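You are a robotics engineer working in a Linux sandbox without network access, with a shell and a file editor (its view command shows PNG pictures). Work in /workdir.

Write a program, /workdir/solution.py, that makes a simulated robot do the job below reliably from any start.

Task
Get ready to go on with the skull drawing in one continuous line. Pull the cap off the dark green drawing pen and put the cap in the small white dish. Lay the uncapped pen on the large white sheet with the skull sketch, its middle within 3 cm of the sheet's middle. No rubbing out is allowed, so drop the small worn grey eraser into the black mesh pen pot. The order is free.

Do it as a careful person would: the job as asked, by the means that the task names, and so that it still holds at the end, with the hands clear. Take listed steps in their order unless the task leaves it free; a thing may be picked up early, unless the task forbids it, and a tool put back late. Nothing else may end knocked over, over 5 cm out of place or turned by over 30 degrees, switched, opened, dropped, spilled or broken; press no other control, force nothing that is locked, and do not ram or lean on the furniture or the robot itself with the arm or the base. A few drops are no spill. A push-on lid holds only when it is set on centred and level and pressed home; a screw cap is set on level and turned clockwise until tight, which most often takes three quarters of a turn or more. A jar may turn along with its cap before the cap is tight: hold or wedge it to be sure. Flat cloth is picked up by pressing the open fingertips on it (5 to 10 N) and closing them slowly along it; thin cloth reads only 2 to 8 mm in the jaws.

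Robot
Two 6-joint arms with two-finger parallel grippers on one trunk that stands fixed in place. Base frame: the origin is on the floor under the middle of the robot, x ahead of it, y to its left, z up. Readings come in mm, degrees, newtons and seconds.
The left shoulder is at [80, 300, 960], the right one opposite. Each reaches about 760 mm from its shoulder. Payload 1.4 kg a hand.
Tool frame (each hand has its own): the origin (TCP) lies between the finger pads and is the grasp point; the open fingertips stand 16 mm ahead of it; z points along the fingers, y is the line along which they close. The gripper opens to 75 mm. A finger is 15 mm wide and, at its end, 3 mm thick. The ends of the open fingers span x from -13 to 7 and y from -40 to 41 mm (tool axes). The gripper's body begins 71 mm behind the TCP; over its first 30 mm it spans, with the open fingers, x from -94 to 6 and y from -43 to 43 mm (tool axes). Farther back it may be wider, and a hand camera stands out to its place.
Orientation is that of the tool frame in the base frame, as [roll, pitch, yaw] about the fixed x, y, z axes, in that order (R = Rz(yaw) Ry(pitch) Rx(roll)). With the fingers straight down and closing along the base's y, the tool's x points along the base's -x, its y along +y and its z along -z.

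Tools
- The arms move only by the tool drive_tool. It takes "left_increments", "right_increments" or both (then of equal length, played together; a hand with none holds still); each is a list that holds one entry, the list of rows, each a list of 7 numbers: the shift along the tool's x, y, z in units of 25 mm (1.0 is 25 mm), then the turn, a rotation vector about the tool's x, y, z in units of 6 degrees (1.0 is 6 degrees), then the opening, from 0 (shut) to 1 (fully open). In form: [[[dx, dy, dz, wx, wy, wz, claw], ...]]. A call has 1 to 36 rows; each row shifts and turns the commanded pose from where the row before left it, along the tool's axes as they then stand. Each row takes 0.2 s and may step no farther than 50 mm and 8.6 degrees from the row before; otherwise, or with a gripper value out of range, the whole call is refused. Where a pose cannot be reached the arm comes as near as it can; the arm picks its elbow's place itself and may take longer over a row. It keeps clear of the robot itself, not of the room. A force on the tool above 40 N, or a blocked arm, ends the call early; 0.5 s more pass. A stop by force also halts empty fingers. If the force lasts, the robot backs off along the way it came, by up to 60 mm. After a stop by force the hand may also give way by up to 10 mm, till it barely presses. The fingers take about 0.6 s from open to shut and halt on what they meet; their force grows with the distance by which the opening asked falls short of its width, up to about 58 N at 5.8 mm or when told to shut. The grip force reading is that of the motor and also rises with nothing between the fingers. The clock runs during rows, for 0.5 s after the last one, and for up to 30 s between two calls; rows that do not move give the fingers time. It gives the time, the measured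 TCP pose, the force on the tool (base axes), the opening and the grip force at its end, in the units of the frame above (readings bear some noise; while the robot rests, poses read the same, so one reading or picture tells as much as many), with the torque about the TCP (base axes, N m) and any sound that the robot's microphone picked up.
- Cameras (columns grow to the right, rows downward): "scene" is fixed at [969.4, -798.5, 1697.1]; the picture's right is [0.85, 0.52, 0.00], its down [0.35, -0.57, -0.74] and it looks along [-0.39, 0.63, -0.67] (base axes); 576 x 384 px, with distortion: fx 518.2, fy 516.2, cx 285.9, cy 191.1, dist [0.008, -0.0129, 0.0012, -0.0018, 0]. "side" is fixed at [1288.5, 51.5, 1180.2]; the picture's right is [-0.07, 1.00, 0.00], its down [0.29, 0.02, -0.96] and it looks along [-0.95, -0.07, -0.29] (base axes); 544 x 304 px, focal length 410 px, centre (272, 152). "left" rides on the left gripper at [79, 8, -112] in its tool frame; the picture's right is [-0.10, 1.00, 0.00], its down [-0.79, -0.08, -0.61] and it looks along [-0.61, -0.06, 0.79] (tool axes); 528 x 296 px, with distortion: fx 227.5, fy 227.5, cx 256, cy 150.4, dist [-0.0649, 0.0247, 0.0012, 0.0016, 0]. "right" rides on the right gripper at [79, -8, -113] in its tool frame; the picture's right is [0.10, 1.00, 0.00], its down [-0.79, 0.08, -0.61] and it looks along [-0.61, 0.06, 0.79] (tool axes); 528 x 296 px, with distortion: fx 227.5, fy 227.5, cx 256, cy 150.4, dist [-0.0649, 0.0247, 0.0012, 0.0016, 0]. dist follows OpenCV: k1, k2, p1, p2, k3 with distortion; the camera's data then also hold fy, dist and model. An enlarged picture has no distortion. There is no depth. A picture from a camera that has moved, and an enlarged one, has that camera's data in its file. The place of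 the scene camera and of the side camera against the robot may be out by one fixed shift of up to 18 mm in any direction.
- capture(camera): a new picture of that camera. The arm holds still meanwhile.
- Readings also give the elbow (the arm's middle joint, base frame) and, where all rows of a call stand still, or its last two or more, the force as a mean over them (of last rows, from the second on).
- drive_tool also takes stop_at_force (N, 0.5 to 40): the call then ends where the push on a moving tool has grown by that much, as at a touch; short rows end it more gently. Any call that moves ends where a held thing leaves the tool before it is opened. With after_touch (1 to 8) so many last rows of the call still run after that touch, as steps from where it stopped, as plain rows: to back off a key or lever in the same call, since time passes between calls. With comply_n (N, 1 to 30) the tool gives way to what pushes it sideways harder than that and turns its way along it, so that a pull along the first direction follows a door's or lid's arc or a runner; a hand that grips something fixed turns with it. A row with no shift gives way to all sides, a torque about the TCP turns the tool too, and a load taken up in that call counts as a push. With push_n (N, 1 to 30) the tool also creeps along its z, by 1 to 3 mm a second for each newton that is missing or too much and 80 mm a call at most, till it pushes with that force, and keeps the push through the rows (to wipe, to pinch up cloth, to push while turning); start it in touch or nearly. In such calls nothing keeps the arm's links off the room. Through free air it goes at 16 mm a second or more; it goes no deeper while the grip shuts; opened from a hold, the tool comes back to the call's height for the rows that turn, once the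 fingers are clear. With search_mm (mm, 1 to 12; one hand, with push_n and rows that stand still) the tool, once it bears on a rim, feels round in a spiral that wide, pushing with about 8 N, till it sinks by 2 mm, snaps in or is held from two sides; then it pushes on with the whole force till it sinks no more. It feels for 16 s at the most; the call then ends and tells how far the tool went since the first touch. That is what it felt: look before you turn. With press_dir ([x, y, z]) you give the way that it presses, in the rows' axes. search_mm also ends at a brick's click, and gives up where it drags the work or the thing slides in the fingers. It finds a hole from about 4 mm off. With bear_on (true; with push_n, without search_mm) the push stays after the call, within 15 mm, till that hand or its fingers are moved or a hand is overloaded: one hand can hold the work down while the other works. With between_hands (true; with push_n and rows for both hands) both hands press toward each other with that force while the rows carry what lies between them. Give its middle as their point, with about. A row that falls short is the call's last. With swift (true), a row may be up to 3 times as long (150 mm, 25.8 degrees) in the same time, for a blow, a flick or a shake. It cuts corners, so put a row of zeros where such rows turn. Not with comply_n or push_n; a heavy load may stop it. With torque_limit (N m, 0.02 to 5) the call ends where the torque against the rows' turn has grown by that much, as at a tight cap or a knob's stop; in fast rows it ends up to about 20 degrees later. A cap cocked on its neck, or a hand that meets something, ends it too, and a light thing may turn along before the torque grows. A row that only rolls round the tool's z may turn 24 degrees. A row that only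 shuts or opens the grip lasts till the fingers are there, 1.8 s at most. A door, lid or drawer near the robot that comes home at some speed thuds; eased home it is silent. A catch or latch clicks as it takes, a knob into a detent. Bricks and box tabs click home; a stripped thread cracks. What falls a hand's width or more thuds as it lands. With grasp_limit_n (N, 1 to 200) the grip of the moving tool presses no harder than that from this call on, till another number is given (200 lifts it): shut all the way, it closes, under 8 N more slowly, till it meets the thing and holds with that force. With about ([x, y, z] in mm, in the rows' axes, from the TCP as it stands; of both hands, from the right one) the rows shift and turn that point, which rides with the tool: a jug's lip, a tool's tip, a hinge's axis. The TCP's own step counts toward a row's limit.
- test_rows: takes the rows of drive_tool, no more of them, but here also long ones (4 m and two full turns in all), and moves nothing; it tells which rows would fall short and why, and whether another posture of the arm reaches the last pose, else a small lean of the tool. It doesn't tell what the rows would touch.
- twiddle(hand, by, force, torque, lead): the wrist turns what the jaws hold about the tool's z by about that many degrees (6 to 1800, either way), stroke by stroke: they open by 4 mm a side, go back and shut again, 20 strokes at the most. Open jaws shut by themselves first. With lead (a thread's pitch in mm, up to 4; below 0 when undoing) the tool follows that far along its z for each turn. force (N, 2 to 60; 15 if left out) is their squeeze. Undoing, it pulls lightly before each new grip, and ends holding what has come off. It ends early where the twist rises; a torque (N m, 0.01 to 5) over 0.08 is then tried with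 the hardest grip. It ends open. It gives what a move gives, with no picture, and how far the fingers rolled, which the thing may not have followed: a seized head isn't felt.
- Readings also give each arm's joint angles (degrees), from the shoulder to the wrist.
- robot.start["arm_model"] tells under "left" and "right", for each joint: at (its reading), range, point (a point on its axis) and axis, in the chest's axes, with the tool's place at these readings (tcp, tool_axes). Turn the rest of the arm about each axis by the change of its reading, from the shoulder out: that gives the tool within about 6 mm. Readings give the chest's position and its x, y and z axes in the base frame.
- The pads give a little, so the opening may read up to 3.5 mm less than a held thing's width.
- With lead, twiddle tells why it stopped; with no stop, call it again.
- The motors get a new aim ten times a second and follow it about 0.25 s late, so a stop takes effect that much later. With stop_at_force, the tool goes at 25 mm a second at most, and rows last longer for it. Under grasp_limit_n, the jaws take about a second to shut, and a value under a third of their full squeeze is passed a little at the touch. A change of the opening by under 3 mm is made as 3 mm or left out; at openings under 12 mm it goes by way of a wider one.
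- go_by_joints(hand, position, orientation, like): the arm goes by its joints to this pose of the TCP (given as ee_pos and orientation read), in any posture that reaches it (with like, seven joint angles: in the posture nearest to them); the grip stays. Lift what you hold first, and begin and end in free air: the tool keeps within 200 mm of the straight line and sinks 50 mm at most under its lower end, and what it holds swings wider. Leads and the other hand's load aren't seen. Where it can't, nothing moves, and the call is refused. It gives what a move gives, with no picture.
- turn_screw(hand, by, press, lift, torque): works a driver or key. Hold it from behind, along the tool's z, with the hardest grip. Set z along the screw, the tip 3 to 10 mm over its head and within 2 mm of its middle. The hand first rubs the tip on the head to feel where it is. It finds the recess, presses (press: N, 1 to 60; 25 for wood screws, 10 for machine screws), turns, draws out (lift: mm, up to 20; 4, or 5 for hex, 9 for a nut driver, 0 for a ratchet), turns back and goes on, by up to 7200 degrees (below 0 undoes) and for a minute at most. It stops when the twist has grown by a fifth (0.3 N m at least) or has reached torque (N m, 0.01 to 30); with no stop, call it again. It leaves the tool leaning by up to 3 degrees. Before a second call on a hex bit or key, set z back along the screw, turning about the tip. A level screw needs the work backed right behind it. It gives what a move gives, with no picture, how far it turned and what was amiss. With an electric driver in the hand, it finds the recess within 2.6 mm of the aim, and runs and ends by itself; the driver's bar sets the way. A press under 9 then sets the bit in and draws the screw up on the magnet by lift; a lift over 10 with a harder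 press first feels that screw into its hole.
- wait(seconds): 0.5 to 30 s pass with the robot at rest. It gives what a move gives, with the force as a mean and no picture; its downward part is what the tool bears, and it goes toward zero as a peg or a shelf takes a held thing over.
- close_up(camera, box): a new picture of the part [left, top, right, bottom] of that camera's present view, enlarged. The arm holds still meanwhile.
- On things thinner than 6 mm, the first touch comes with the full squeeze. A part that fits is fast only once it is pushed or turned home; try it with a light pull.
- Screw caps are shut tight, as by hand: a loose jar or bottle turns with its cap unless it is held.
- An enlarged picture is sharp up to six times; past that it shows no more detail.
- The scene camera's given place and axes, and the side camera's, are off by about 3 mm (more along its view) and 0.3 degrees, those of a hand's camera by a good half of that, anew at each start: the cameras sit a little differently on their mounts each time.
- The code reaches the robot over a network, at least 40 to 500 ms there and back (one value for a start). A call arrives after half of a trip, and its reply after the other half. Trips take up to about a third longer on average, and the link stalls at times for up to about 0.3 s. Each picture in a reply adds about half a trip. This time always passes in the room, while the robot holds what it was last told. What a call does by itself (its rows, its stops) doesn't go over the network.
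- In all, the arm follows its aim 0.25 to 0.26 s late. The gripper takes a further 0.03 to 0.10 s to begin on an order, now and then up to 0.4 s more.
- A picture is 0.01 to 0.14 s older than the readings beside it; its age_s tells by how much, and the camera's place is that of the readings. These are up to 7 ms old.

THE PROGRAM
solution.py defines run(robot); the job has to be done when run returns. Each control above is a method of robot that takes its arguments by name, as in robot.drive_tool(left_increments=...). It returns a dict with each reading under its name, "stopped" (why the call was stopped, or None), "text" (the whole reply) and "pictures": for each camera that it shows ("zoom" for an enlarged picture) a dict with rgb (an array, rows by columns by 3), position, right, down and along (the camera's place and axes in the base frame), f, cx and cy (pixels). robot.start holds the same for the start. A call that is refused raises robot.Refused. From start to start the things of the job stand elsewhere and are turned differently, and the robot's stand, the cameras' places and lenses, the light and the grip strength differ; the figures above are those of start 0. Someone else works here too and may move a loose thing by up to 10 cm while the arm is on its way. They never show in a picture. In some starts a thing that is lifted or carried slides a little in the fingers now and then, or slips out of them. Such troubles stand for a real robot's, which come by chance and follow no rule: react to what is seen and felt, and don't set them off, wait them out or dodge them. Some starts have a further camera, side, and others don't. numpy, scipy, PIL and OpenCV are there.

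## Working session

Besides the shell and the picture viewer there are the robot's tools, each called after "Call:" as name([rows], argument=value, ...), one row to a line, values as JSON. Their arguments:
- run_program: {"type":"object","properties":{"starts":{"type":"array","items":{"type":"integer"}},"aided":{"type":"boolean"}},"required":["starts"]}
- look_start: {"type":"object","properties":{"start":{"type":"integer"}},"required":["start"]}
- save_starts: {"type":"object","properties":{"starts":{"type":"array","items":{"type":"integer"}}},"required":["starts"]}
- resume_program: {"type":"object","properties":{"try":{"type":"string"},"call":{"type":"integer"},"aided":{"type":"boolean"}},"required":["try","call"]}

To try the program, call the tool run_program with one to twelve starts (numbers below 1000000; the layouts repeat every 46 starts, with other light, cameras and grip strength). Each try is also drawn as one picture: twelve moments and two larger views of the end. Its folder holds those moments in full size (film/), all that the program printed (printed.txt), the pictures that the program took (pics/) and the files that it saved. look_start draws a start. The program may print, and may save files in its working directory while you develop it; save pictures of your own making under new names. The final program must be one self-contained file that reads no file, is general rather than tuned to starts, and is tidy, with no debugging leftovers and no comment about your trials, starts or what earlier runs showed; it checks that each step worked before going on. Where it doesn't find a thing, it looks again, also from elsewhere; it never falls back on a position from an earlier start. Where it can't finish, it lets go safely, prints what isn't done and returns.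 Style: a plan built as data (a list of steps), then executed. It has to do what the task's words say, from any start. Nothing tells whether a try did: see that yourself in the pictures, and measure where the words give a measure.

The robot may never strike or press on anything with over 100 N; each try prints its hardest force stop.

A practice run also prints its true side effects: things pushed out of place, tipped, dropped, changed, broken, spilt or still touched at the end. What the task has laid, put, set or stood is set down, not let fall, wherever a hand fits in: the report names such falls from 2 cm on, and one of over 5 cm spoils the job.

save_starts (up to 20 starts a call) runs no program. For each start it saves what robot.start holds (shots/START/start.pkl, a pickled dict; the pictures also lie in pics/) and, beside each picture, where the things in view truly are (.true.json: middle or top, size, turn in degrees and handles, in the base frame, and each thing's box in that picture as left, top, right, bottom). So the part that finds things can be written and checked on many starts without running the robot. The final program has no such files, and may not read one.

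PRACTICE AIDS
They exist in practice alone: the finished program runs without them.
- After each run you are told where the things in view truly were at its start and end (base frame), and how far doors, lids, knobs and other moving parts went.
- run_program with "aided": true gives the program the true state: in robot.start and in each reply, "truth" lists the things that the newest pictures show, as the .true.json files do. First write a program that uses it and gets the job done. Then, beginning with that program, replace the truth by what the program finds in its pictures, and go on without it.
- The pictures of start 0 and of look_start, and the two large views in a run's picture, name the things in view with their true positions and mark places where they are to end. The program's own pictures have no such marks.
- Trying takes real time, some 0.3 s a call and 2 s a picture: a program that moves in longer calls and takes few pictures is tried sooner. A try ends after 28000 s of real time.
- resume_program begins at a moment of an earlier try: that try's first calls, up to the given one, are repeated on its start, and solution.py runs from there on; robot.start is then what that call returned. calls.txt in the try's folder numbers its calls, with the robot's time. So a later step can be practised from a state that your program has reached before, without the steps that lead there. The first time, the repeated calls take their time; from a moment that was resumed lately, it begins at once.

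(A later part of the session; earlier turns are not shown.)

```bash
cd /workdir && cat src/e_job.py
```

```text
# ---------------------------------------------------------------------------- picking up and setting down

@dataclass
class Handling:
    widths: tuple         # what the jaws may read on it
    opening: float        # how wide they come down on it
    squeeze: float        # N
    facings: tuple        # headings of the hand against the thing's yaw


@dataclass
class Target:
    floor: float          # height of the fingertips as they let go
    heights: tuple        # how far over that the hand stops to look
    tilts: tuple          # by how much its lean may differ from that at the grasp
    upset: float          # cost of each degree of that
    touch: bool = False   # whether it sinks on till it touches


HANDLING = {
    "eraser": Handling((14, 34), 52, 25, tuple(range(0, 360, 10))),
    "capped pen": Handling((7, 19), 38, 50, (0, 180)),
    "pen": Handling((7, 15), 38, 40, (0, 180)),
    "cap": Handling((7, 19), 38, 30, (0, 180)),
}
TARGETS = {
    "pot": Target(DESK + POT_HEIGHT - 6, (46, 26), tuple(range(-40, 81, 10)), 0.025),
    "dish": Target(DESK + 11, (HOVER, 26), (-16, -8, 0, 8, 16), 0.25),
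    "sheet": Target(DESK + 1, (30,), (0,), 0.0, touch=True),
}
LEANS = np.arange(-16.0, 45.0, 6.0)
SKID = 0.07               # how far a hand slides outward as it presses on the desk, for each degree of lean
CAP_MIDDLE = 59.0
CAP_WIDTH = 11.2          # the jaws read more than this on the cap, and less on the barrel
CAPPED_LENGTH = 140
CAP_GRIPS = combinations([180], [36, 42], [CAP_MIDDLE + 6])
BARREL_GRIPS = combinations([0], [37], [-18])
RIM_GRIPS = combinations([-90, 90], LEANS, [POT_RADIUS])
POT_SHIFT = 35.0          # how far from its place the pot may be set
RECOIL = LIFT_OFF + ((55, HOVER + 5), (110, HOVER + 5))


def pair_up(spots, grips):
    """Every grip at every spot, as ways."""
    spots, grips = np.reshape(spots, (3, -1)), np.reshape(grips, (3, -1))
    return np.vstack([np.repeat(spots, grips.shape[1], 1), np.tile(grips, spots.shape[1])])


def eraser_grips(facings):
    """For each facing, the eraser's width in the jaws, and how far beyond its middle both of them bear on it."""
    ahead, across = (ERASER_FACE @ direction(facings + angle)[:, :2].T for angle in (0, 90))
    met = np.array([np.where(side > side.max(0) - 2, ahead, np.nan) for side in (across, -across)])
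    return np.ptp(across, axis=0), (np.nanmin(met, 1).max(0) + np.nanmax(met, 1).min(0)) / 2


def cheapest(ways, cost):
    if not np.isfinite(cost.min(initial=np.inf)):
        raise Trouble("the hand can't get there")
    return ways[:, cost.argmin()]


class Job:
    """What the steps of the plan do, and how they are checked."""

    def __init__(self, robot):
        self.desk = Desk(robot)
        self.hands, self.spots = self.desk.hands, self.desk.spots
        self.first_views = [(View(robot.start["pictures"][hand.name]), hand, hand.read_joints) for hand in self.hands]
        self.free = None              # for each point of the map, how far bare desk reaches round it
        self.capped = True            # None where only a look can tell
        self.delivered = set()
        self.pot_home = None          # where the pot stood, once it has had to be moved

    def holder(self, name):
        return next((hand for hand in self.hands if hand.load and hand.load.name == name), None)

    def descend(self, hand, name, costs, floor, heights):
        """Come down over a thing by stages, looking anew at each; gives the way to stand at it."""
        way, stage = cheapest(*costs()), 0
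        for _ in range(9):
            position, axes = holding_pose(way, floor)
            back = direction(way[2] + way[3]) * way[4] * max(heights[stage] - 55, 0) / 50
            stands = position + np.linspace(heights[stage] * UP - back, min(heights[stage], HOVER) * UP, 5)
            reached = np.isfinite(hand.linkage.strain(hand.linkage.joints(stands, axes)))
            (hand.move if stage else hand.travel)(stands[reached.argmax()], axes)
            self.desk.watch(name, None if name == "sheet" else hand, widely=not stage)
            way = cheapest(*costs())
            new_position, new_axes = holding_pose(way, floor)
            if length(new_position - position) > 14 or length(rotation_vector(axes.T @ new_axes)) > 14:
                hand.rise(position[2] - DESK + HOVER)
                stage = 0
            elif stage == len(heights) - 1:
                return way
            else:
                stage += 1
        raise Trouble(f"the {name} doesn't stay put")

    def pick_costs(self, hand, name, grips, extra):
        ways = pair_up(self.spots[name], grips)
        if name == "eraser":
            widths, beyond = eraser_grips(ways[3])
            ways[:2] += beyond * direction(ways[2] + ways[3])[:, :2].T
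            extra = extra + 1.5 * (widths - widths.min())
        return ways, hand.rate(ways, DESK, HANDLING[name].opening, [name], extra + hand.detour(ways, DESK))

    def take(self, hand, name, grips, extra=0.0, heights=(120, HOVER, 15)):
        """Close the jaws on a thing that lies on the desk, by the best of the grips."""
        handling = HANDLING[name]
        hand.set_jaws(handling.opening)
        way = self.descend(hand, name, lambda: self.pick_costs(hand, name, grips, extra), DESK, heights)
        position, axes = holding_pose(way, DESK)
        outward = (position - hand.linkage.points[0]) * [1, 1, 0]
        hand.sink(position - SKID * way[4] * outward / length(outward), axes)
        hand.set_jaws(0.0, grasp_limit_n=handling.squeeze)
        if not handling.widths[0] < hand.width < handling.widths[1]:
            raise Trouble(f"the jaws read {hand.width:.0f} mm, which is not the {name}")
        hand.load = Load(name, way[3:].copy(), hand.width)

    def lift(self, hand):
        del self.spots[hand.load.name]
        hand.rise(HOVER + 14)

    def shift_pot(self, goal):
        """Carry the pot a little way by its rim."""
        floor, opening = DESK + POT_HEIGHT - 20, 36

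        def costs(hand):
            ways = pair_up(combinations(*self.spots["pot"][:2, None], range(0, 360, 15)), RIM_GRIPS)
            later = hand.strain(np.vstack([np.broadcast_to(goal[:2, None], ways[:2].shape), ways[2:]]), floor)
            return ways, hand.rate(ways, floor, opening, [], later + hand.detour(ways, floor))

        hand = min(self.hands, key=lambda hand: costs(hand)[1].min())
        hand.other.park()
        hand.set_jaws(opening)
        way = self.descend(hand, "pot", lambda: costs(hand), floor, (55, 36))
        hand.sink(*holding_pose(way, floor), touch=False)
        hand.set_jaws(0.0, grasp_limit_n=20)
        (position, axes), shift = hand.pose, np.r_[goal[:2] - way[:2], 0]
        hand.move(position + 18 * UP, axes)
        hand.move(position + 18 * UP + shift, axes)
        hand.sink(position + shift, axes)
        hand.release(opening)
        self.spots["pot"] = goal
        hand.rise(POT_HEIGHT + HOVER)
        hand.park()
        self.desk.find("pot")

    def make_room(self, name, grips):
        """Where the pot stands in the way of every grasp of a thing, set it a little to the side."""
        def cost(pot):
            actual, self.spots["pot"] = self.spots["pot"], pot
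            best = min(self.pick_costs(hand, name, grips, 0.0)[1].min() for hand in self.hands)
            self.spots["pot"] = actual
            return best

        def vacant(pot):
            return all(SHAPES[other].gap(placed(ring(POT_RADIUS) + 8 * UP, pot), spot).min() > 12
                       for other, spot in self.spots.items() if other not in ("pot", "sheet"))

        if "pot" in self.spots and not np.isfinite(cost(self.spots["pot"])):
            self.pot_home = self.spots["pot"].copy() if self.pot_home is None else self.pot_home
            goals = np.array([*filter(vacant, self.pot_home + ring(POT_SHIFT, 12))])
            self.shift_pot(cheapest(goals.T, np.array([*map(cost, goals)])))

    def fetch(self, name, onward):
        """Pick a thing up by its middle; onward(hand, lean) is the cost of what is to follow."""
        if any(hand.load for hand in self.hands):
            raise Trouble("a hand with a load is in the way")
        self.desk.find(name)
        grips, offers = combinations(HANDLING[name].facings, LEANS, [0]), []
        self.make_room(name, grips)
        for hand in self.hands:
            later = [min(onward(hand, lean), 40) + abs(lean - 8) / 25 for lean in LEANS]
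            extra = np.interp(grips[1], LEANS, later)
            offers.append((self.pick_costs(hand, name, grips, extra)[1].min(), hand, extra))
        _, hand, extra = min(offers, key=lambda offer: offer[0])
        hand.other.park()
        self.take(hand, name, grips, extra)
        self.lift(hand)
        return hand

    def ways_to(self, target, grip):
        facing, lean, along = grip
        leans = [lean + tilt for tilt in TARGETS[target].tilts if -25 < lean + tilt < 85]
        return combinations(*self.spots[target][:2, None], range(0, 360, 10), [facing], leans, [along])

    def delivery_costs(self, hand, target):
        place, load = TARGETS[target], hand.load
        ways = self.ways_to(target, load.grip)
        extra = hand.detour(ways, place.floor) + place.upset * np.abs(ways[4] - load.grip[1])
        return ways, hand.rate(ways, place.floor, load.width + RELEASE, [load.name], extra)

    def deliver(self, hand, target):
        """Bring what the hand holds to its target and let go there."""
        place, name = TARGETS[target], hand.load.name
        for _ in range(3):
            way = self.descend(hand, target, lambda: self.delivery_costs(hand, target), place.floor, place.heights)
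            position, axes = holding_pose(way, place.floor)
            hand.move(position + 14 * UP, axes)
            hand.sink(position, axes, place.touch)
            self.desk.watch(target)
            if length(self.spots[target][:2] - way[:2]) < 18:
                hand.release()
                self.delivered.add(name)
                if name == "pen":
                    self.spots[name] = way[:3].copy()
            hand.rise(position[2] - DESK + HOVER + 10)
            if not hand.load:
                return
        raise Trouble(f"the {target} doesn't stay put")

    def set_aside(self, hand, taker=None, grips=None, sweep=LIFT_OFF):
        """Set the load on bare desk, still held, and so that taker can get at it by one of the grips."""
        load, calibration = hand.load, self.desk.calibration
        spots = combinations(range(280, 601, 20), range(-260, 261, 20), range(0, 360, 15))
        outline = SHAPES[load.name].points[::5] @ inverse(turn(UP, spots[2]))
        cells = np.int32(calibration.to_map(spots[:2].T[:, None] + outline[..., :2], calibration.state) - REGION[0])
        free = self.free[cells[..., 1], cells[..., 0]].min(-1)
        view = self.desk.beside_pot(load.name, self.desk.camera)
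        hidden = 1 - view.sample(view.clear, outline + (spots.T * [1, 1, 0] + DESK * UP)[:, None]).mean(-1)
        spots, free, hidden = spots[:, free > 4], free[free > 4], hidden[free > 4]
        ways, ignore = pair_up(spots, load.grip), [load.name] + ([taker.name, hand.name] if taker else [])
        extra, later = 8 * ramp(free, 35, 0) ** 2 + 4 * hidden + hand.detour(ways, DESK), 0.0
        if taker:
            later = np.minimum(taker.strain(pair_up(spots, grips), DESK), 1e3).reshape(-1, grips.shape[1]).min(1)
        cost = hand.rate(ways, DESK, load.width + RELEASE, ignore, extra + later, load, sweep)
        if taker:
            cost = taker.rate(pair_up(spots, grips), DESK, HANDLING[load.name].opening, ignore,
                              np.repeat(cost - later, grips.shape[1]), None, sweep).reshape(-1, grips.shape[1]).min(1)
        way = cheapest(ways, cost)
        position, axes = holding_pose(way, DESK)
        hand.travel(position + HOVER * UP, axes)
        self.desk.hand_view(hand)
        hand.move(position + 14 * UP, axes)
        hand.sink(position, axes)
        self.spots[load.name] = way[:3].copy()

    def pull_apart(self, cap_hand, pen_hand, ahead):
        """Draw the hands apart along the pen till the cap comes off.

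        The arms bend a long way before the pull is strong enough, so each step also sets the hands
        straight again. They work high enough to spring back freely when the cap lets go.
        """
        hands, outward = (cap_hand, pen_hand), np.array([ahead, -ahead])
        starts, attitudes = zip(*(hand.pose for hand in hands))

        def shift_to(shifts, keep_lag, rows):
            self.desk.drive({hand: hand.line(start + shift, axes, rows)
                             for hand, start, shift, axes in zip(hands, starts, shifts, attitudes)}, keep_lag)
            return np.array([hand.pose[0] for hand in hands]) - starts

        shifts = shift_to([HOVER * UP] * 2, False, 5)
        for _ in range(15):
            parted = np.sum(shifts * outward)
            if parted > 55:
                shift_to(outward * [[20], [70]] + (HOVER + 3) * UP, False, 8)
                return
            level = HOVER + 3 - min(hand.lag[2] for hand in hands)
            shifts = shift_to(np.r_[shifts.mean(0)[:2], level] + (parted / 2 + 11) * outward, True, 3)
        raise Trouble("the cap does not come off")

    # ------------------------------------------------------------------------ what the steps do

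    def survey(self):
        """Map the grain of the desk, find the things, and note where the desk is bare."""
        for hand in self.hands:
            hand.park()
        views = [self.desk.scene_view(), *self.desk.tiles()]
        calibration = self.desk.calibration
        calibration.draw_map(views)
        for name in ("sheet", "dish", "pot", "eraser", "capped pen"):
            with contextlib.suppress(Trouble):
                self.desk.find(name, views)
        if len(self.spots) < 3:
            raise Trouble("most of the things are not to be seen")
        bare, outlines = np.uint8(calibration.bare), []
        for name, spot in self.spots.items():
            points = calibration.to_map(placed(SHAPES[name].points, spot)[:, :2], calibration.state)
            outlines.append(cv2.convexHull(np.int32(points - REGION[0])))
            if name in HANDLING:
                cv2.polylines(bare, outlines[-1:], True, 1, 40)
        between = cv2.fillConvexPoly(np.zeros_like(bare), cv2.convexHull(np.vstack(outlines)), 1)
        bare = cv2.morphologyEx(bare, cv2.MORPH_CLOSE, np.ones((5, 5)))
        self.free = cv2.distanceTransform(bare & between, cv2.DIST_L2, 3)
        for view, hand, joints in self.first_views:
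            self.desk.learn_from(view, hand, joints)

    def bring(self, name, target):
        """Take a thing to its target, by way of a second grasp where the first doesn't reach there."""
        def onward(hand, lean):
            return hand.strain(self.ways_to(target, (0, lean, 0)), TARGETS[target].floor).min()

        if target not in self.spots:
            self.desk.find(target)
        hand = self.holder(name) or self.fetch(name, onward)
        hand.other.park()
        if not np.isfinite(self.delivery_costs(hand, target)[1].min()):
            taker, lean = min(itertools.product(self.hands, LEANS), key=lambda choice: onward(*choice))
            self.set_aside(hand, taker, combinations((0, 180), [lean], [0]))
            hand.release()
            hand.park()
            hand = self.fetch(name, onward)
        self.deliver(hand, target)
        hand.park()

    def uncap(self):
        """One hand lays the pen across the robot's front by its cap, the other takes the barrel, both pull."""
        name = "capped pen"
        if "sheet" not in self.spots:
            self.desk.find("sheet")
        pen_hand = min(self.hands, key=lambda hand: length(hand.rest[:2] - self.spots["sheet"][:2]))
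        cap_hand = pen_hand.other
        pen_hand.park()
        steep = np.abs(CAP_GRIPS[1] - 42) / 4
        for needed in (0.85, 0.0, 0.0):
            ends_shown = self.desk.find(name).seen > needed
            if ends_shown and np.isfinite(self.pick_costs(cap_hand, name, CAP_GRIPS, steep)[1].min()):
                break
            hand = self.fetch(name, lambda *_: 0.0)
            self.set_aside(hand, cap_hand, CAP_GRIPS)
            hand.release()
            hand.park()
        self.take(cap_hand, name, CAP_GRIPS, steep)
        self.lift(cap_hand)
        if cap_hand.load.width < CAP_WIDTH:
            raise Trouble("the jaws hold the barrel, not the cap")
        self.set_aside(cap_hand, pen_hand, BARREL_GRIPS, RECOIL)
        self.take(pen_hand, name, BARREL_GRIPS, heights=(90, HOVER, 15))
        self.capped, spot = None, self.spots.pop(name)
        ahead = direction(spot[2])
        for hand in self.hands:
            hand.load.grip[2] = (carried(NIP[None], *hand.pose)[0] - spot) @ ahead
        self.pull_apart(cap_hand, pen_hand, ahead)
        pen_hand.load.name, cap_hand.load.name = "pen", "cap"
        cap_hand.load.grip[2] -= CAP_MIDDLE
        self.capped = False

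    def let_go(self, names):
        """Set down those of the things named that are held, and bring the free hands to rest."""
        holders = [hand for hand in self.hands if hand.load and hand.load.name in names]
        if len(holders) == 2 and holders[0].load.name == holders[1].load.name:
                self.desk.drive({hand: hand.line(np.r_[hand.pose[0][:2], DESK + 12], hand.pose[1], 12)
                                 for hand in holders}, False)
            for hand in holders:
                hand.load = None
        for hand in sorted(self.hands, key=lambda hand: bool(hand.load)):
                if hand.load and hand in holders:
                    if hand.load.name not in self.spots:
                        self.set_aside(hand)
                    hand.release()
                elif not hand.load and hand.opening == 0:
                    hand.release()
                hand.park()

    # ------------------------------------------------------------------------ how the steps are checked

    def surveyed(self):
        return self.free is not None

    def eraser_in_pot(self):
        if self.holder("eraser") or "eraser" in self.spots:
            return False
        if shows_eraser(self.desk.find("pot")):
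            return True
        return "eraser" in self.delivered and not self.desk.sight("eraser", self.desk.scene_view(), None)

    def uncapped(self):
        if self.capped is None:
            self.spots.pop("capped pen", None)
            self.capped = rod_length(self.desk.find("pen")) > CAPPED_LENGTH
            if self.capped:
                del self.spots["pen"]
        return not self.capped

    def pen_on_sheet(self):
        if self.holder("pen"):
            return False
        sheet = self.desk.find("sheet")
        return length(self.desk.find("pen", [sheet.view]).spot[:2] - sheet.spot[:2]) < 22

    def cap_in_dish(self):
        if self.holder("cap"):
            return False
        return shows_cap(self.desk.find("dish"))

    def hands_clear(self):
        return all(hand.parked and not hand.load for hand in self.hands)


# ---------------------------------------------------------------------------- the plan

@dataclass(eq=False)
class Step:
    task: str
    do: Callable
    check: Callable
    after: tuple = ()     # steps that must be done first
    handles: tuple = ()   # things that are set down again if the step goes wrong


SURVEY = Step("find the things on the desk", Job.survey, Job.surveyed)
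UNCAP = Step("pull the cap off the pen", Job.uncap, Job.uncapped, (SURVEY,), ("capped pen",))
PLAN = [
    SURVEY,
    Step("drop the eraser into the pot", lambda job: job.bring("eraser", "pot"), Job.eraser_in_pot,
         (SURVEY,), ("eraser",)),
    UNCAP,
    Step("lay the pen on the middle of the sheet", lambda job: job.bring("pen", "sheet"), Job.pen_on_sheet,
         (UNCAP,), ("pen",)),
    Step("put the cap in the dish", lambda job: job.bring("cap", "dish"), Job.cap_in_dish,
         (UNCAP,), ("cap",)),
    Step("take the hands clear", lambda job: job.let_go(HANDLING), Job.hands_clear),
]
TRIES = 6


def carry_out(job, step, tries):
    """Work at a step till its check passes; gives what is wrong where it has to be left for now."""
    while True:
        before = tries[step]
        try:
            if step.check(job):
                return None
            if before == TRIES:
                return "it does not look done"
            tries[step] += 1
            step.do(job)
        except Exception as trouble:
            tries[step] = min(before + 1, TRIES)
            job.let_go(step.handles)
            if before == TRIES or any(hand.load for hand in job.hands):
                return str(trouble)


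def run(robot):
    """Go through the plan till a whole round finds nothing more to try."""
    job, tries, spent = Job(robot), collections.Counter(), None
    while spent != sum(tries.values()):
        undone, spent = {}, sum(tries.values())
        for step in PLAN:
            waiting = any(earlier in undone for earlier in step.after)
            reason = "an earlier step is not done" if waiting else carry_out(job, step, tries)
            if reason is not None:
                undone[step] = reason
    for step, reason in undone.items():
        print(f"Not done: {step.task} ({reason}).")
    if not undone:
        print("The job is done.")
```

```bash
cd /workdir && cat dev/tr.sh; ls runs | tail -15; cat runs/041_start482/printed.txt | head -40
```

```text
#!/bin/bash
# tr.sh RUNPREFIX [from-pattern] [to-pattern]
d=$(ls -d /workdir/runs/$1* | tail -1)
grep -v -E "capture|close_up|^park|^find" $d/trace.txt | sed -n "/${2:-.}/,/${3:-NEVERMATCH}/p" | sed -e "s/('true', /T/; s/ \+/ /g; s/\[ /[/g" | cut -c1-${W:-140}
038_start0
039_start0
040_start0
041_start476
041_start480
041_start481
041_start482
041_start484
041_start485
041_start486
041_start487
041_start488
041_start489
041_start490
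041_start491
!! call 90 pull_apart it slipped out of the fingers
!! call 122 pull the cap off the pen it slipped out of the fingers
!! call 142 set_aside it slipped out of the fingers
!! call 188 pull_apart it slipped out of the fingers
!! call 258 fetch a hand with a load is in the way
The job is done.
calls 313 pics 107 cpu 45
```

```bash
cd /workdir && cat src/d_hands.py
```

```text
# ---------------------------------------------------------------------------- moving a hand

HOVER = 40.0
RELEASE = 12.0
LIFT_OFF = ((0, 6), (0, 20), (0, HOVER))


@dataclass
class Load:
    name: str
    grip: np.ndarray      # facing, lean, along
    width: float          # what the jaws read when they took it

    @property
    def points(self):
        position, axes = holding_pose(np.r_[0.0, 0.0, 0.0, self.grip], 0.0)
        return (SHAPES[self.name].points[::2] - position) @ axes


class Hand:
    """One arm. Poses and joint angles are the true ones, as far as the calibration knows them."""

    def __init__(self, desk, name, slot):
        self.desk, self.name, self.slot = desk, name, slot
        self.linkage = Linkage(desk.reading["arm_model"][name], desk.reading["chest position"])
        self.side = np.sign(self.linkage.points[0][1])
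        self.rest = np.array([300.0, 480.0 * self.side, DESK + 200])
        self.opening = FULL_OPENING
        self.aim = self.read_joints
        self.load = None

    @property
    def other(self):
        return next(hand for hand in self.desk.hands if hand is not self)

    @property
    def width(self):
        return self.desk.reading[f"{self.name}_gripper_width"]

    @property
    def read_joints(self):
        position, orientation = (self.desk.reading[f"{self.name}_{key}"] for key in ("ee_pos", "orientation"))
        axes = Rotation.from_euler("xyz", orientation, degrees=True).as_matrix()
        return self.linkage.joints(np.array(position), axes)

    @property
    def joints(self):
        return self.read_joints + self.desk.calibration.state[self.slot]

    @property
    def pose(self):
        return self.linkage.pose(self.joints)

    @property
    def lag(self):
        """From where the TCP is to where it is told to be."""
        return self.linkage.pose(self.aim)[0] - self.linkage.pose(self.read_joints)[0]

    @property
    def parked(self):
        return length(self.pose[0] - self.rest) < 50

    def parts(self):
        """The hand and its arm as convex point sets in the base frame."""
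        places, axes = self.linkage.chain(self.joints)
        links = [sausage(start, end, 45) for start, end in zip(places[1:5], places[2:6])]
        return [carried(part, places[-1], axes) for part in [*fingers(self.width), *BODY, CAMERA]] + links

    def room(self, position, axes, opening, ignore, load=None):
        """At each pose, the hand's distance from the things and the robot, and its height over the desk."""
        shape = [np.unique(np.vstack(fingers(opening)), axis=0), *BODY, CAMERA] + ([load.points] if load else [])
        points = carried(np.vstack(shape), position, axes)
        gaps = [length(points - np.clip(points, *CROSSBAR))]
        gaps += [SHAPES[name].gap(points, spot) for name, spot in self.desk.spots.items()
                 if SHAPES[name].wall and name not in ignore]
        if self.other.name not in ignore:
            gaps.append(cKDTree(np.vstack(self.other.parts())).query(points, distance_upper_bound=60)[0])
        return np.min(gaps, (0, -1)), points[..., 2].min(-1) - DESK

    def strain(self, ways, floor):
        """The joints' cost of each way of standing at a thing, and of hovering over it."""
        position, axes = holding_pose(ways, floor)
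        return sum(self.linkage.strain(self.linkage.joints(position + rise * UP, axes)) for rise in (0, HOVER))

    def detour(self, ways, floor):
        """A small cost for the distance that the joints have to go."""
        return length(self.linkage.joints(*holding_pose(ways, floor)) - self.joints) / 80

    def rate(self, ways, floor, opening, ignore, extra, load=None, sweep=LIFT_OFF):
        """The cost of each way. For the likeliest, the room counts at each (back, up) of the sweep."""
        rough = self.strain(ways, floor) + extra
        best = np.argsort(rough)[:min(300, np.isfinite(rough).sum())]
        cost = np.full(len(rough), np.inf)
        if len(best):
            position, axes = holding_pose(ways[:, best], floor)
            ahead = direction(ways[2, best] + ways[3, best])
            room = np.min([self.room(position - back * ahead + up * UP, axes, opening, ignore, load)[0]
                           for back, up in sweep], 0)
            cost[best] = np.where(room > 2, rough[best] + 12 * ramp(room, 22, 2) ** 2, np.inf)
        return cost

    def rows(self, path, keep_lag):
        """Rows for a path of joint angles. The lag of the arm behind its aim is kept, or else let go."""
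        lag = np.linspace(1, float(keep_lag), len(path) + 1)[:, None] * (self.aim - self.read_joints)
        aims = np.vstack([self.joints, path]) - self.desk.calibration.state[self.slot] + lag
        self.aim = aims[-1]
        position, axes = self.linkage.pose(aims)
        shifts = turned(inverse(axes[:-1]), np.diff(position, axis=0)) / 25
        turns = rotation_vector(inverse(axes[:-1]) @ axes[1:]) / 6
        return np.c_[shifts, turns, np.full(len(shifts), self.opening / FULL_OPENING)].tolist()

    def line(self, position, axes, count):
        return np.linspace(self.joints, self.linkage.joints(position, axes), count + 1)[1:]

    def move(self, position, axes, keep_lag=True):
        path = self.linkage.between(self.joints, self.linkage.joints(position, axes), 12)
        self.desk.drive({self: path}, keep_lag)

    def settle(self, position, axes):
        """Make up for the friction that leaves the soft arm beside its aim; it may stay above it."""
        for _ in range(3):
            at, at_axes = self.pose
            if length((position - at)[:2]) < 2.5 and length(rotation_vector(at_axes.T @ axes)) < 1.5:
                return
            self.move(np.r_[position[:2], min(position[2], at[2])], axes)

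    def rise(self, height):
        """Go straight up till the TCP is about this high over the desk."""
        position, axes = self.pose
        if position[2] < DESK + height - 8:
            self.move(np.r_[position[:2], DESK + height + 5], axes, keep_lag=False)

    def routes(self, position, axes):
        """Paths to a pose, ever higher: at first by raising the hand, at last by raising the whole arm."""
        linkage, start = self.linkage, self.joints
        end = linkage.within_limits(position, axes)
        overpasses = [[linkage.within_limits(np.r_[at[:2], max(at[2], DESK + level)], at_axes)
                       for at, at_axes in (self.pose, (position, axes))] for level in (0, 75, 110, 145, 180, 220)]
        overpasses += [np.array([start, end]) - [0, lift, 0, 0, 0, 0] for lift in (12, 24)]
        for overpass in overpasses:
            stops = [start, *overpass, end]
            yield np.vstack([start] + [linkage.between(first, second, 20 if self.load else 35)
                                       for first, second in zip(stops, stops[1:]) if length(second - first) > 0.1])

    def travel(self, position, axes):
        """Go to a pose by the lowest route that keeps clear of everything."""
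        self.rise(HOVER)
        least, best = np.inf, None
        for path in self.routes(position, axes):
            shortfall = self.shortfall(path)
            if shortfall < least:
                least, best = shortfall, path
            if least <= 0:
                break
        if best is None:
            raise Trouble(f"the {self.name} hand has no clear route")
        if len(best) > 1:
            self.desk.drive({self: best[1:]}, keep_lag=False)

    def shortfall(self, path):
        """By how much a path comes too close to anything; less room will do near ends that have little."""
        position, axes = self.linkage.pose(path)
        gone = np.r_[0, np.cumsum(length(np.diff(position[:, :2], axis=0)))]
        ignore = [self.load.name] if self.load else []
        worst = 0.0
        for room, wanted in zip(self.room(position, axes, self.width, ignore, self.load), (30, 24)):
            if room.min() < min(6, room[0] - 3, room[-1] - 3):
                return np.inf
            needed = np.minimum(room[0] + gone / 6, room[-1] + (gone[-1] - gone) / 6) - 4
            worst = max(worst, np.max(np.minimum(needed, wanted) - room))
        return worst

    def sink(self, position, axes, touch=True):
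        """Go the last bit straight down, in short steps, till the hand no longer follows."""
        self.settle(position + 14 * UP, axes)
        self.move(position - 2 * UP, axes)
        stalls = 0
        while touch:
            at, at_axes = self.pose
            self.move(at - 5 * UP, at_axes)
            stalled = at[2] - self.pose[0][2] < 1.8
            if stalled and at[2] < position[2] + 6 + 5 * stalls:
                return
            stalls += stalled
            if stalls > 2 or self.pose[0][2] < position[2] - 12:
                raise Trouble(f"the {self.name} hand finds no surface where it should touch one")

    def set_jaws(self, opening, rows=1, **options):
        self.opening = min(opening, FULL_OPENING)
        widths = np.linspace(np.clip(self.width, 0, FULL_OPENING), self.opening, rows + 1)[1:]
        steps = [[0.0] * 6 + [float(width / FULL_OPENING)] for width in widths]
        self.desk.call("drive_tool", **{f"{self.name}_increments": [steps]}, **options)

    def release(self, wider=RELEASE):
        """Take the press off, then open slowly and no wider than need be."""
        self.load = None
        if self.lag[2] < -6:
            self.move(self.pose[0] - (self.lag[2] + 2) * UP, self.pose[1])
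        self.set_jaws(self.width + wider, rows=4)

    def park(self):
        """Stand off to the side, out of the scene camera's way; a hand with a load stays where it is."""
        if not (self.load or self.parked):
            self.rise(HOVER + 20)
            self.travel(self.rest, tool_axes(30 * self.side, 0))


# ---------------------------------------------------------------------------- looking

LOOKOUTS = ((330, 260, 0), (330, 60, -20), (450, 120, -20), (450, 300, 10), (260, 260, -70))


class Desk:
    """The robot at its desk: its readings, its pictures, and where it has seen the things."""

    def __init__(self, robot):
        self.robot = robot
        self.reading = dict(robot.start)
        self.camera = View(robot.start["pictures"]["scene"])
        self.calibration = Calibration(self.camera.position)
        self.hands = [Hand(self, "left", slice(3, 9)), Hand(self, "right", slice(9, 15))]
        self.spots = {}

    def call(self, control, **arguments):
        try:
            reply = getattr(self.robot, control)(**arguments)
        except self.robot.Refused as refusal:
            raise Trouble(f"{control} was refused: {refusal}") from refusal
        self.reading.update(reply)
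        return reply

    def drive(self, paths, keep_lag):
        """Play paths of joint angles, one for each hand that moves; see that the arms follow and keep their loads."""
        leeway = {hand: keep_lag * length(hand.lag) + 25 for hand in paths}
        rows = {f"{hand.name}_increments": hand.rows(path, keep_lag) for hand, path in paths.items()}
        try:
            for first in range(0, max(map(len, rows.values())), 36):
                reply = self.call("drive_tool", **{key: [value[first:first + 36]] for key, value in rows.items()})
                lost = [hand for hand in self.hands if hand.load and hand.width < 0.6 * hand.load.width]
                for hand in lost:
                    hand.load = None
                if set(lost) & set(paths):
                    raise Trouble("it slipped out of the fingers")
                if reply["stopped"]:
                    raise Trouble(f"a move was stopped: {reply['stopped']}")
                if any("out of reach" in key for key in reply) and any(length(h.lag) > leeway[h] for h in paths):
                    raise Trouble("an arm stays short of its aim")
        except Trouble:
            for hand in paths:
                hand.aim = hand.read_joints
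            raise

    def scene_view(self, points=None):
        """A picture from the scene camera, enlarged to these points if any are given."""
        shift = self.calibration.state[:3]
        if points is None:
            view = View(self.call("capture", camera="scene")["pictures"]["scene"])
        else:
            pixels = self.camera.pixels(points - shift)[0]
            size = np.array(self.camera.size, float)
            half = size / 2 * np.clip(np.max(np.ptp(pixels, axis=0) / size), 1 / 6, 1)
            middle = np.clip((pixels.min(0) + pixels.max(0)) / 2, half, size - half)
            box = np.r_[middle - half, middle + half].tolist()
            view = View(self.call("close_up", camera="scene", box=box)["pictures"]["zoom"], self.camera.white)
        view.position += shift
        for hand in self.hands:
            view.hide(hand.parts(), 8)
        return view

    def close_view(self, name, spot):
        points = placed(SHAPES[name].points, spot)
        return self.scene_view(np.vstack([points + offset for offset in ring(55, 4)]))

    def tiles(self):
        """Four enlarged pictures that cover the desk."""
        middles = REGION.mean(0) + combinations((-165, 130), (-210, 190)).T
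        return [self.scene_view(block([*middle - 170, DESK], [*middle + 170, DESK], 500)) for middle in middles]

    def hand_view(self, hand):
        """A picture from a hand, which also brings the calibration up to date."""
        picture = self.call("capture", camera=hand.name)["pictures"][hand.name]
        return self.learn_from(View(picture), hand, hand.read_joints)

    def learn_from(self, view, hand, joints):
        calibration, before = self.calibration, self.calibration.state
        view.hide([carried(part, *hand.linkage.pose(joints)) for part in fingers(hand.width) + BODY], 2)
        calibration.corrected(view, hand, joints, before).hide(hand.other.parts(), 6)
        if calibration.update(view, hand, joints):
            for spot in self.spots.values():
                spot[:2] = calibration.from_map(calibration.to_map(spot[:2], before), calibration.state)
        return calibration.corrected(view, hand, joints, calibration.state)

    def search_views(self):
        """Ever more thorough looks at the desk."""
        yield self.scene_view()
        for hand in self.hands:
            hand.park()
        yield self.scene_view()
        yield from self.tiles()
        for hand in self.hands:
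            if not (hand.load or hand.other.load):
                for x, y, heading in LOOKOUTS:
                    hand.travel(np.array([x, y * hand.side, DESK + 170]), tool_axes(heading * hand.side, 0))
                    yield self.hand_view(hand)
                hand.park()

    def beside_pot(self, name, view):
        """The view for finding a thing in: what shows in or through the pot's mesh doesn't count."""
        if name == "pot" or "pot" not in self.spots:
            return view
        return view.without([placed(SHAPES["pot"].points, self.spots["pot"])], 2)

    def sight(self, name, view, last, within=None):
        return find_in(self.beside_pot(name, view), name, last, within)

    def find(self, name, views=()):
        """Look for a thing in the views given, then in more and more, and note where it is."""
        for view in itertools.chain(views, self.search_views()):
            sighting = self.sight(name, view, self.spots.get(name))
            if sighting and name != "sheet":
                closer = self.close_view(name, sighting.spot)
                if shows_place(self.beside_pot(name, closer), name, sighting.spot):
                    sighting = self.sight(name, closer, sighting.spot)
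            if sighting:
                self.spots[name] = sighting.spot
                return sighting
        self.spots.pop(name, None)
        raise Trouble(f"the {name} is nowhere to be seen")

    def follow(self, name, view, within):
        """Note where a thing is, if the view shows it near its last place; a poor sighting there only confirms it."""
        last = self.spots[name]
        sighting = self.sight(name, view, last, within)
        if sighting and (sighting.match > SHAPES[name].match[0] + 0.15 or length(sighting.spot[:2] - last[:2]) > 22):
            self.spots[name] = sighting.spot
        return sighting

    def watch(self, name, hand=None, widely=False):
        """Keep track of a thing, and widely of all the others too.

        A hand sees a small thing that it is about to take better than the scene camera does.
        """
        close = hand and self.hand_view(hand)
        seen = close and SHAPES[name].middle < 10 and self.follow(name, close, 35)
        if seen and not widely:
            return
        scene = self.scene_view()
        seen = seen or self.follow(name, scene, NUDGE) or close and self.follow(name, close, 35)
        for other in sorted(self.spots.keys() - {name}) if widely else ():
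            self.follow(other, scene, NUDGE)
        views = [self.beside_pot(name, view) for view in (close, scene) if view]
        if not seen and any(shows_gone(view, name, self.spots[name]) for view in views):
            raise Trouble(f"the {name} is no longer where it was")
```

```bash
cd /workdir && W=170 dev/tr.sh 041_start482 | sed -n 30,170p
```

```text
 see sheet pic 12 [717.9 214. -45.3] 0.98/0.79 T[709.0, 209.0, 750.0])
 18 24.8 r n7 [574.6 -244.5 807.5] lean 19.9 roll 0.0 lag [2.8 -1.5 -3. ] F [-9.1, -1.4, 0.9] w 52.0 0.0 
 cal r True [1.5 0.9 -1.5] s [9.2 1.3 -15.8]
 see eraser pic 13 None T[588.0, -195.0, 754.0])
 see eraser pic 14 [599.4 -189.1 166. ] 0.83/1.00 T[588.0, -195.0, 754.0])
 21 28.6 r n4 [556.5 -178.6 880.7] lean 31.2 roll 0.0 lag [-0.5 0.4 6.2] F [10.0, 3.5, 0.0] w 52.0 0.2 
 cal r True [2.2 -3.6 0.2] s [9.9 -0.8 -15.8]
 see eraser pic 15 [598.6 -190.8 169. ] 0.76/1.00 T[588.0, -195.0, 754.0])
 see capped pen pic 16 [492.5 15.6 -138.7] 0.75/1.00 T[482.0, 12.0, 756.0])
 see dish pic 16 [349.1 224.3 0. ] 0.87/1.00 T[337.0, 221.0, 765.0])
 see pot pic 16 [689.1 -101.6 0. ] 0.78/1.00 T[679.0, -105.0, 799.0])
 see sheet pic 16 [721.2 211.8 -45.3] 0.98/0.79 T[709.0, 209.0, 750.0])
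 24 32.9 r n7 [594.5 -188. 818. ] lean 32.8 roll -0.0 lag [1.4 -1.3 -4.1] F [-6.9, -1.0, 1.7] w 52.0 0.0 
 cal r True [-0.6 2. 0. ] s [9.6 -0.8 -16. ]
 see eraser pic 17 [599.6 -191. 169. ] 0.75/1.00 T[588.0, -195.0, 754.0])
 26 35.8 r n4 [600. -190.4 786.8] lean 32.8 roll 0.0 lag [-2.4 -1.4 -8.9] F [-0.9, 1.0, 1.6] w 52.0 0.0 
 cal r True [0.6 -0.7 -0.2] s [9. -0.7 -16.7]
 see eraser pic 18 [600.5 -191.5 175. ] 0.73/1.00 T[588.0, -195.0, 754.0])
 28 38.2 r n1 [593.8 -192.6 775.4] lean 31.6 roll -0.1 lag [-1.2 -0.4 -3.1] F [8.0, 2.5, -0.3] w 52.0 0.1 
 29 39.3 r n1 [594.9 -191.3 768.5] lean 31.8 roll -0.0 lag [-1. -0.8 -6.7] F [-2.3, -1.5, 1.5] w 52.0 0.0 
 30 40.5 r n1 [595.3 -191.4 764.7] lean 32.0 roll 0.1 lag [-1.6 -0.7 -7.9] F [-3.0, -0.7, 2.4] w 52.0 0.0 
 31 41.7 r n1 [595.4 -191.2 764.7] lean 32.0 roll 0.1 lag [-1.8 -0.9 -12.9] F [-1.5, 0.3, 2.5] w 52.0 0.1 
 32 44.7 r n1 [597.7 -191.4 764.7] lean 32.6 roll 0.1 lag [-4.1 -0.7 -12.7] F [-3.9, -0.4, 3.8] w 20.1 22.2 {'grasp_limit_n': 25} 
 33 46.4 r n4 [595.1 -192.2 799.6] lean 31.8 roll -0.2 lag [2.7 0.8 9.3] F [-1.0, 1.1, -2.3] w 20.1 21.2 
deliver right pot
 34 49.9 r n12 [677.9 -108. 905. ] lean 51.4 roll -0.1 lag [2.8 3.4 -2.1] F [-10.9, -4.1, -0.7] w 20.1 21.6 
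 cal r False [0. 0. 0.] s [9. -0.7 -16.7]
 see pot pic 20 [689.3 -101.7 0. ] 0.78/0.90 T[679.0, -105.0, 799.0])
 see capped pen pic 20 None T[482.0, 12.0, 756.0])
 see dish pic 20 [349.3 223.7 0. ] 0.87/1.00 T[337.0, 221.0, 765.0])
 see sheet pic 20 [720.9 211.3 -45.3] 0.98/0.79 T[709.0, 209.0, 750.0])
 37 52.8 r n2 [685.2 -103.2 892. ] lean 53.3 roll -0.0 lag [-1.5 1.9 -11. ] F [-0.4, 0.0, 2.5] w 20.1 21.7 
 cal r False [0. 0. 0.] s [9. -0.7 -16.7]
 see pot pic 22 [688.3 -101.1 0. ] 0.78/0.85 T[679.0, -105.0, 799.0])
 40 55.6 r n2 [680.1 -104.5 870.3] lean 52.0 roll 0.1 lag [-1.8 2.2 -10.2] F [3.1, 1.1, 1.8] w 20.1 21.9 
 41 57.0 r n2 [679.9 -103.9 854.4] lean 51.9 roll 0.1 lag [-1.8 2. -9.6] F [5.7, 1.1, 2.3] w 20.1 21.9 
 see pot pic 23 [688.8 -101.1 0. ] 0.78/0.80 T[679.0, -105.0, 799.0])
 43 58.9 r n1 [678.9 -105. 852.9] lean 51.4 roll 0.1 lag [-0.7 3.2 -0.6] F [-8.5, -2.2, -0.9] w 20.1 21.0 
 44 60.7 r n4 [678.2 -104. 852.8] lean 51.4 roll 0.1 lag [-0.1 2.2 -0.5] F [0.4, -0.2, 0.6] w 31.6 0.0 
 45 62.6 r n5 [677.5 -105.2 898.8] lean 50.2 roll 0.2 lag [1. 1.3 13. ] F [-1.0, -0.2, -3.4] w 31.6 0.1 
 46 67.3 r n19 [302.5 -479.9 946.5] lean 0.3 roll 0.3 lag [-2.5 -0. 3.5] F [0.6, 1.1, -0.8] w 31.6 0.2 
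 see pot pic 24 [689.3 -101.7 0. ] 0.76/1.00 T[679.0, -105.0, 799.0])
 see pot pic 25 [689.3 -102.2 0. ] 0.79/1.00 T[679.0, -105.0, 799.0])
== check drop the eraser into the pot True
== check pull the cap off the pen False
== STEP pull the cap off the pen
 see capped pen pic 26 [492.8 15.5 -138.7] 0.75/1.00 T[482.0, 12.0, 756.0])
 see capped pen pic 27 [492.4 15.2 -138.6] 0.80/1.00 T[482.0, 12.0, 756.0])
take right capped pen
 51 71.6 r n1 [302.2 -479.9 946.5] lean 0.3 roll 0.3 lag [-2.2 -0. 3.5] F [1.4, -0.8, 0.1] w 37.7 0.0 
 52 75.6 r n15 [398.2 -70.6 883.4] lean 41.4 roll 0.1 lag [-1. 1.9 2.7] F [1.3, 0.5, 0.7] w 37.7 0.1 
 cal r True [3.1 -1.5 0.1] s [10.4 -2.1 -16.9]
 see capped pen pic 28 [495. 14.7 -137.8] 0.85/1.00 T[482.0, 12.0, 756.0])
 see dish pic 29 [350.9 222. 0. ] 0.87/1.00 T[337.0, 221.0, 765.0])
 see pot pic 29 [690.7 -103.1 0. ] 0.76/1.00 T[679.0, -105.0, 799.0])
 see sheet pic 29 [722.4 209.6 -45.3] 0.98/0.79 T[709.0, 209.0, 750.0])
 55 80.6 r n9 [440.2 -35.2 810.7] lean 42.2 roll -0.2 lag [0.5 3.8 -1. ] F [-0.5, 0.3, 2.3] w 37.7 0.0 
 cal r True [1. -1.9 -0.4] s [10.1 -2.4 -17.3]
 see capped pen pic 30 [494.1 13.7 -137.8] 0.83/1.00 T[482.0, 12.0, 756.0])
 57 83.4 r n3 [442.7 -32.5 783.7] lean 42.3 roll -0.1 lag [-1.9 1.3 -3.6] F [0.3, -1.0, 2.2] w 37.7 0.1 
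 cal r True [0.3 -0.5 -0. ] s [9.8 -2.5 -17.7]
 see capped pen pic 31 [494.9 13.8 -138.3] 0.73/1.00 T[482.0, 12.0, 756.0])
 59 85.9 r n1 [439.5 -35. 780.3] lean 42.3 roll -0.1 lag [-3. 0.2 -3.6] F [1.6, 1.2, 3.3] w 37.7 0.0 
 60 87.2 r n2 [438.2 -35. 765.4] lean 42.1 roll -0.1 lag [-2.9 -0.8 -4.6] F [1.3, -0.6, 2.3] w 37.7 0.0 
 61 88.5 r n1 [438.6 -35.1 764.4] lean 42.4 roll -0.1 lag [-3.4 -0.8 -8.5] F [-1.8, -0.6, 6.5] w 37.7 0.0 
 62 90.2 r n1 [439.3 -34.1 764.4] lean 42.8 roll -0.2 lag [-4.2 -1.9 -8.5] F [-2.3, -2.2, 4.3] w 13.9 46.4 {'grasp_limit_n': 50} 
 63 92.0 r n4 [437.7 -36.2 801.9] lean 42.2 roll -0.1 lag [1.7 2.1 7. ] F [2.0, 0.8, -3.6] w 13.9 47.1 
set_aside right left
 64 94.5 r n6 [461. -9. 808.8] lean 42.2 roll -0.6 lag [0.3 -0.8 -2.3] F [-6.2, -1.7, 0.4] w 13.9 46.2 
 cal r True [-1.9 2. 0.2] s [9.9 -2.6 -17.6]
 66 97.3 r n3 [461.6 -9.6 781.8] lean 41.8 roll 0.2 lag [-0.1 -1.2 -4.1] F [-2.5, -0.5, 1.8] w 13.9 46.9 
 67 98.6 r n2 [462.8 -8.6 765.7] lean 42.0 roll -0.0 lag [-1.8 -2.5 -5.6] F [0.7, -0.1, 3.0] w 13.9 45.9 
 68 99.8 r n1 [464.2 -8.6 764.4] lean 42.5 roll -0.0 lag [-3.2 -2.5 -9.1] F [-2.0, -0.6, 3.6] w 13.9 46.0 
take left capped pen
 69 101.1 l n1 [308.9 487.5 947.8] lean 1.5 roll -1.3 lag [-0. -1.4 2.6] F [2.6, 0.4, 0.3] w 38.1 0.0 
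 70 106.5 l n22 [491.7 111.7 859. ] lean 36.4 roll 0.1 lag [1.5 -3.1 -2.2] F [-7.9, 1.1, -0.2] w 38.1 0.0 
 cal l True [0.7 4. 2.3] s [7.7 -2.3 -18. ]
 see capped pen pic 33 [481. 63.2 255.5] 0.82/0.71 T[471.0, 61.0, 757.0])
 see dish pic 34 None T[337.0, 221.0, 765.0])
 see pot pic 34 [689.2 -103.6 0. ] 0.76/1.00 T[679.0, -105.0, 799.0])
 see sheet pic 34 [719.2 209.8 -45.3] 0.98/0.79 T[709.0, 209.0, 750.0])
 73 110.9 l n6 [491.6 86.4 810.7] lean 37.0 roll 1.0 lag [-3.5 -2.3 -6.4] F [-0.1, 0.2, 1.6] w 38.1 0.0 
 cal l True [-0.2 2.1 0.7] s [7.2 -1.9 -17.5]
 see capped pen pic 35 [480.1 62.7 255.2] 0.84/0.79 T[471.0, 62.0, 757.0])
 75 113.7 l n3 [486.1 85.7 781.9] lean 37.2 roll -0.2 lag [-3.7 -1.4 -6.5] F [2.9, -0.8, 0.6] w 38.1 0.0 
 cal l True [0. 0.9 0.7] s [7.3 -1.6 -16.9]
 see capped pen pic 36 [479.9 62.8 255.5] 0.87/0.75 T[471.0, 62.0, 757.0])
 77 116.1 l n1 [480. 88.4 773.3] lean 37.2 roll -1.0 lag [0.1 -2. 0.9] F [2.1, -0.5, -0.6] w 38.1 0.0 
 78 117.2 l n1 [482.7 87.6 773.6] lean 37.2 roll -0.3 lag [1.1 -1.9 0.7] F [1.8, -0.3, -0.4] w 38.1 0.0 
 79 118.4 l n1 [487.6 86.4 772.7] lean 37.3 roll 1.0 lag [-2.7 -0.4 -7.2] F [-3.2, 0.8, 2.6] w 38.1 0.0 
 80 119.5 l n1 [487.5 85.8 767.1] lean 37.3 roll 1.0 lag [-2.6 0.2 -6.7] F [1.9, 0.0, 1.1] w 38.1 0.1 
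 81 120.7 l n1 [488.3 85.8 764.5] lean 37.3 roll 1.1 lag [-3.5 0.2 -9. ] F [1.9, 0.3, 2.7] w 38.1 0.1 
 82 121.8 l n1 [488.1 85.7 764. ] lean 37.3 roll 1.1 lag [-3.3 0.3 -13.4] F [-2.0, 0.9, 5.0] w 38.1 0.3 
 83 123.8 l n1 [487. 85.7 764. ] lean 37.4 roll 0.6 lag [-2.2 0.3 -13.3] F [-3.4, 2.8, 5.2] w 10.2 40.7 {'grasp_limit_n': 50} 
pull_apart right left
 84 125.8 l n5 [483.4 84.7 794.4] lean 37.8 roll -0.5 lag [3.6 0.8 9.5] F [2.9, -0.1, -3.2] w 10.5 42.3 
 84 125.8 r n5 [457.5 -8.3 794.5] lean 42.0 roll 1.0 lag [3.6 1.8 10. ] F [0.7, 1.6, -3.6] w 13.6 45.5 
 85 127.4 l n3 [486. 86.3 805.2] lean 38.0 roll 1.2 lag [4. 10. 1.8] F [5.1, -3.3, -1.1] w 10.5 42.0 
 85 127.4 r n3 [458.8 -10.8 805. ] lean 43.5 roll -0.7 lag [-0.7 -6.3 3.3] F [5.3, 4.6, -1.8] w 13.6 46.3 
 86 129.0 l n3 [485.2 86.3 807.2] lean 39.7 roll 1.1 lag [7.8 20.4 -0.1] F [-0.5, -5.3, -0.6] w 10.5 43.5 
 86 129.0 r n3 [457.3 -13.9 809.7] lean 45.2 roll -0.1 lag [-2.4 -13.8 -0.2] F [4.7, 6.5, -1.7] w 13.6 44.7 
 87 130.6 l n3 [485.6 87.2 811.6] lean 39.5 roll 1.0 lag [10.1 30.4 -4.1] F [-6.7, -5.3, -0.7] w 10.5 43.3 
 87 130.6 r n3 [457.9 -15. 813.8] lean 45.1 roll -0.3 lag [-6.5 -23.3 -5.5] F [4.6, 6.8, -3.1] w 13.6 45.0 
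 88 132.2 l n3 [486.6 87.2 816. ] lean 39.5 roll 1.0 lag [12. 41.1 -6.9] F [-1.1, -6.9, -0.7] w 10.5 43.2 
 88 132.2 r n3 [459. -16.5 818.1] lean 44.8 roll -0.9 lag [-11.8 -32.4 -9.4] F [6.1, 9.1, -3.3] w 13.6 44.5 
 89 133.7 l n3 [486.8 86.9 820.6] lean 39.6 roll 0.8 lag [14.8 52.2 -10.2] F [-5.1, -9.6, 0.8] w 10.5 43.0 
 89 133.7 r n3 [459. -18.5 822.5] lean 44.5 roll -0.9 lag [-16.4 -40.8 -13.5] F [7.4, 11.9, -4.1] w 13.6 45.0 
 90 136.0 l n3 [501.5 150.8 812.1] lean 27.9 roll -0.4 lag [1.1 -0.1 -0.8] F [1.8, 0.0, -1.2] w 0.0 42.8 stopped in row 3 (left hand): the held thing left the tool; the c
 90 136.0 r n3 [437.4 -69.5 800.1] lean 34.9 roll 4.0 lag [1.3 -0.2 6.9] F [0.3, 0.4, -0.1] w 11.9 46.0 stopped in row 3 (left hand): the held thing left the tool; the co
!! call 90 pull_apart it slipped out of the fingers
let_go
 91 138.2 l n4 [501.6 151. 812. ] lean 27.8 roll -0.4 lag [-0.1 -0.2 0.1] F [1.2, -0.3, 0.6] w 11.9 0.0 
 92 143.4 l n21 [303.3 480.5 947.2] lean 0.4 roll -0.4 lag [-3.3 -0.4 2.6] F [5.7, 2.0, 1.2] w 11.9 0.0 
set_aside right
 93 145.3 r n4 [480. -32.2 808.3] lean 41.6 roll -0.1 lag [1.5 2.9 -2.1] F [-6.0, -3.1, 1.5] w 11.9 45.9 
 cal r True [1.3 -2.2 -0. ] s [7.1 -1.7 -17.5]
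 95 148.2 r n3 [484.8 -28.1 782.8] lean 42.4 roll -0.3 lag [-2.1 1.7 -4.7] F [-6.4, -3.1, 2.3] w 11.9 46.3 
 96 149.3 r n1 [484.5 -28.5 781.7] lean 42.4 roll -0.4 lag [-5.1 0.9 -6.1] F [-0.5, 0.3, 1.6] w 11.9 46.2 
 97 150.5 r n1 [480.8 -28.7 779.6] lean 42.0 roll 0.1 lag [-4.5 0.3 -5.4] F [0.5, 0.7, 1.8] w 11.9 46.4 
 98 151.9 r n2 [482.7 -28.2 771.7] lean 42.4 roll -0.1 lag [-5.9 -0.9 -12.8] F [0.7, 0.5, 4.0] w 11.9 45.4 
 99 153.0 r n1 [482.4 -27.3 770.1] lean 42.5 roll -0.1 lag [-5.7 -1.8 -16.2] F [-1.5, -0.7, 6.3] w 11.9 46.0 
 100 154.5 r n2 [482.8 -27.6 770.8] lean 42.6 roll -0.1 lag [-5.7 -1.2 -2.6] F [0.6, 0.4, -1.6] w 11.9 46.0 
 101 156.2 r n4 [478.4 -29.5 767.8] lean 41.8 roll 0.6 lag [-1.2 0.7 0.2] F [2.6, 0.4, 0.0] w 23.8 0.0 
 102 157.9 r n4 [475.2 -32.1 806.6] lean 41.3 roll 1.2 lag [3.2 2.7 8.3] F [-0.5, 0.0, -3.5] w 23.8 0.0 
 103 162.5 r n18 [300.4 -479.1 944.8] lean 0.9 roll 0.5 lag [-0.5 -0.8 5.1] F [1.3, 0.0, -1.4] w 23.8 0.1 
 see pen pic 38 [507. 25. -116.8] 0.77/1.00 T[504.0, 37.0, 756.0])
 see pen pic 39 [512.2 36.2 -116.4] 0.79/1.00 T[504.0, 37.0, 756.0])
== check pull the cap off the pen False
== STEP pull the cap off the pen
 see capped pen pic 40 [513.2 38.4 -116.9] 0.75/1.00 T[504.0, 37.0, 756.0])
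 see capped pen pic 41 [512.9 37.8 -116.9] 0.81/1.00 T[504.0, 37.0, 756.0])
take right capped pen
 108 166.9 r n1 [300.3 -479.3 946. ] lean 0.6 roll 0.4 lag [-0.4 -0.6 3.9] F [1.3, -0.3, -1.2] w 37.7 0.1 
 109 171.0 r n16 [455.8 -76.1 890.6] lean 42.0 roll -0.5 lag [-0.3 0.7 -4.3] F [3.2, -0.1, 2.0] w 37.7 0.0 
 cal r True [-0.2 1.6 1.2] s [7. -1.7 -17.7]
 see capped pen pic 42 [514.3 40.4 -116.6] 0.85/1.00 T[504.0, 37.0, 756.0])
 see dish pic 43 [348.3 221.9 0. ] 0.88/1.00 T[337.0, 221.0, 765.0])
 see pot pic 43 [687.7 -102.9 0. ] 0.76/1.00 T[679.0, -105.0, 799.0])
 see sheet pic 43 [718.3 210.6 -45.3] 0.98/0.79 T[709.0, 209.0, 750.0])
 112 176.0 r n9 [477.1 -26.4 803.8] lean 42.0 roll 0.5 lag [3.5 2.2 -2.4] F [-3.3, -1.7, 2.0] w 37.7 0.0 
 cal r True [0.3 -1.9 -1.5] s [6.8 -1.7 -18. ]
```

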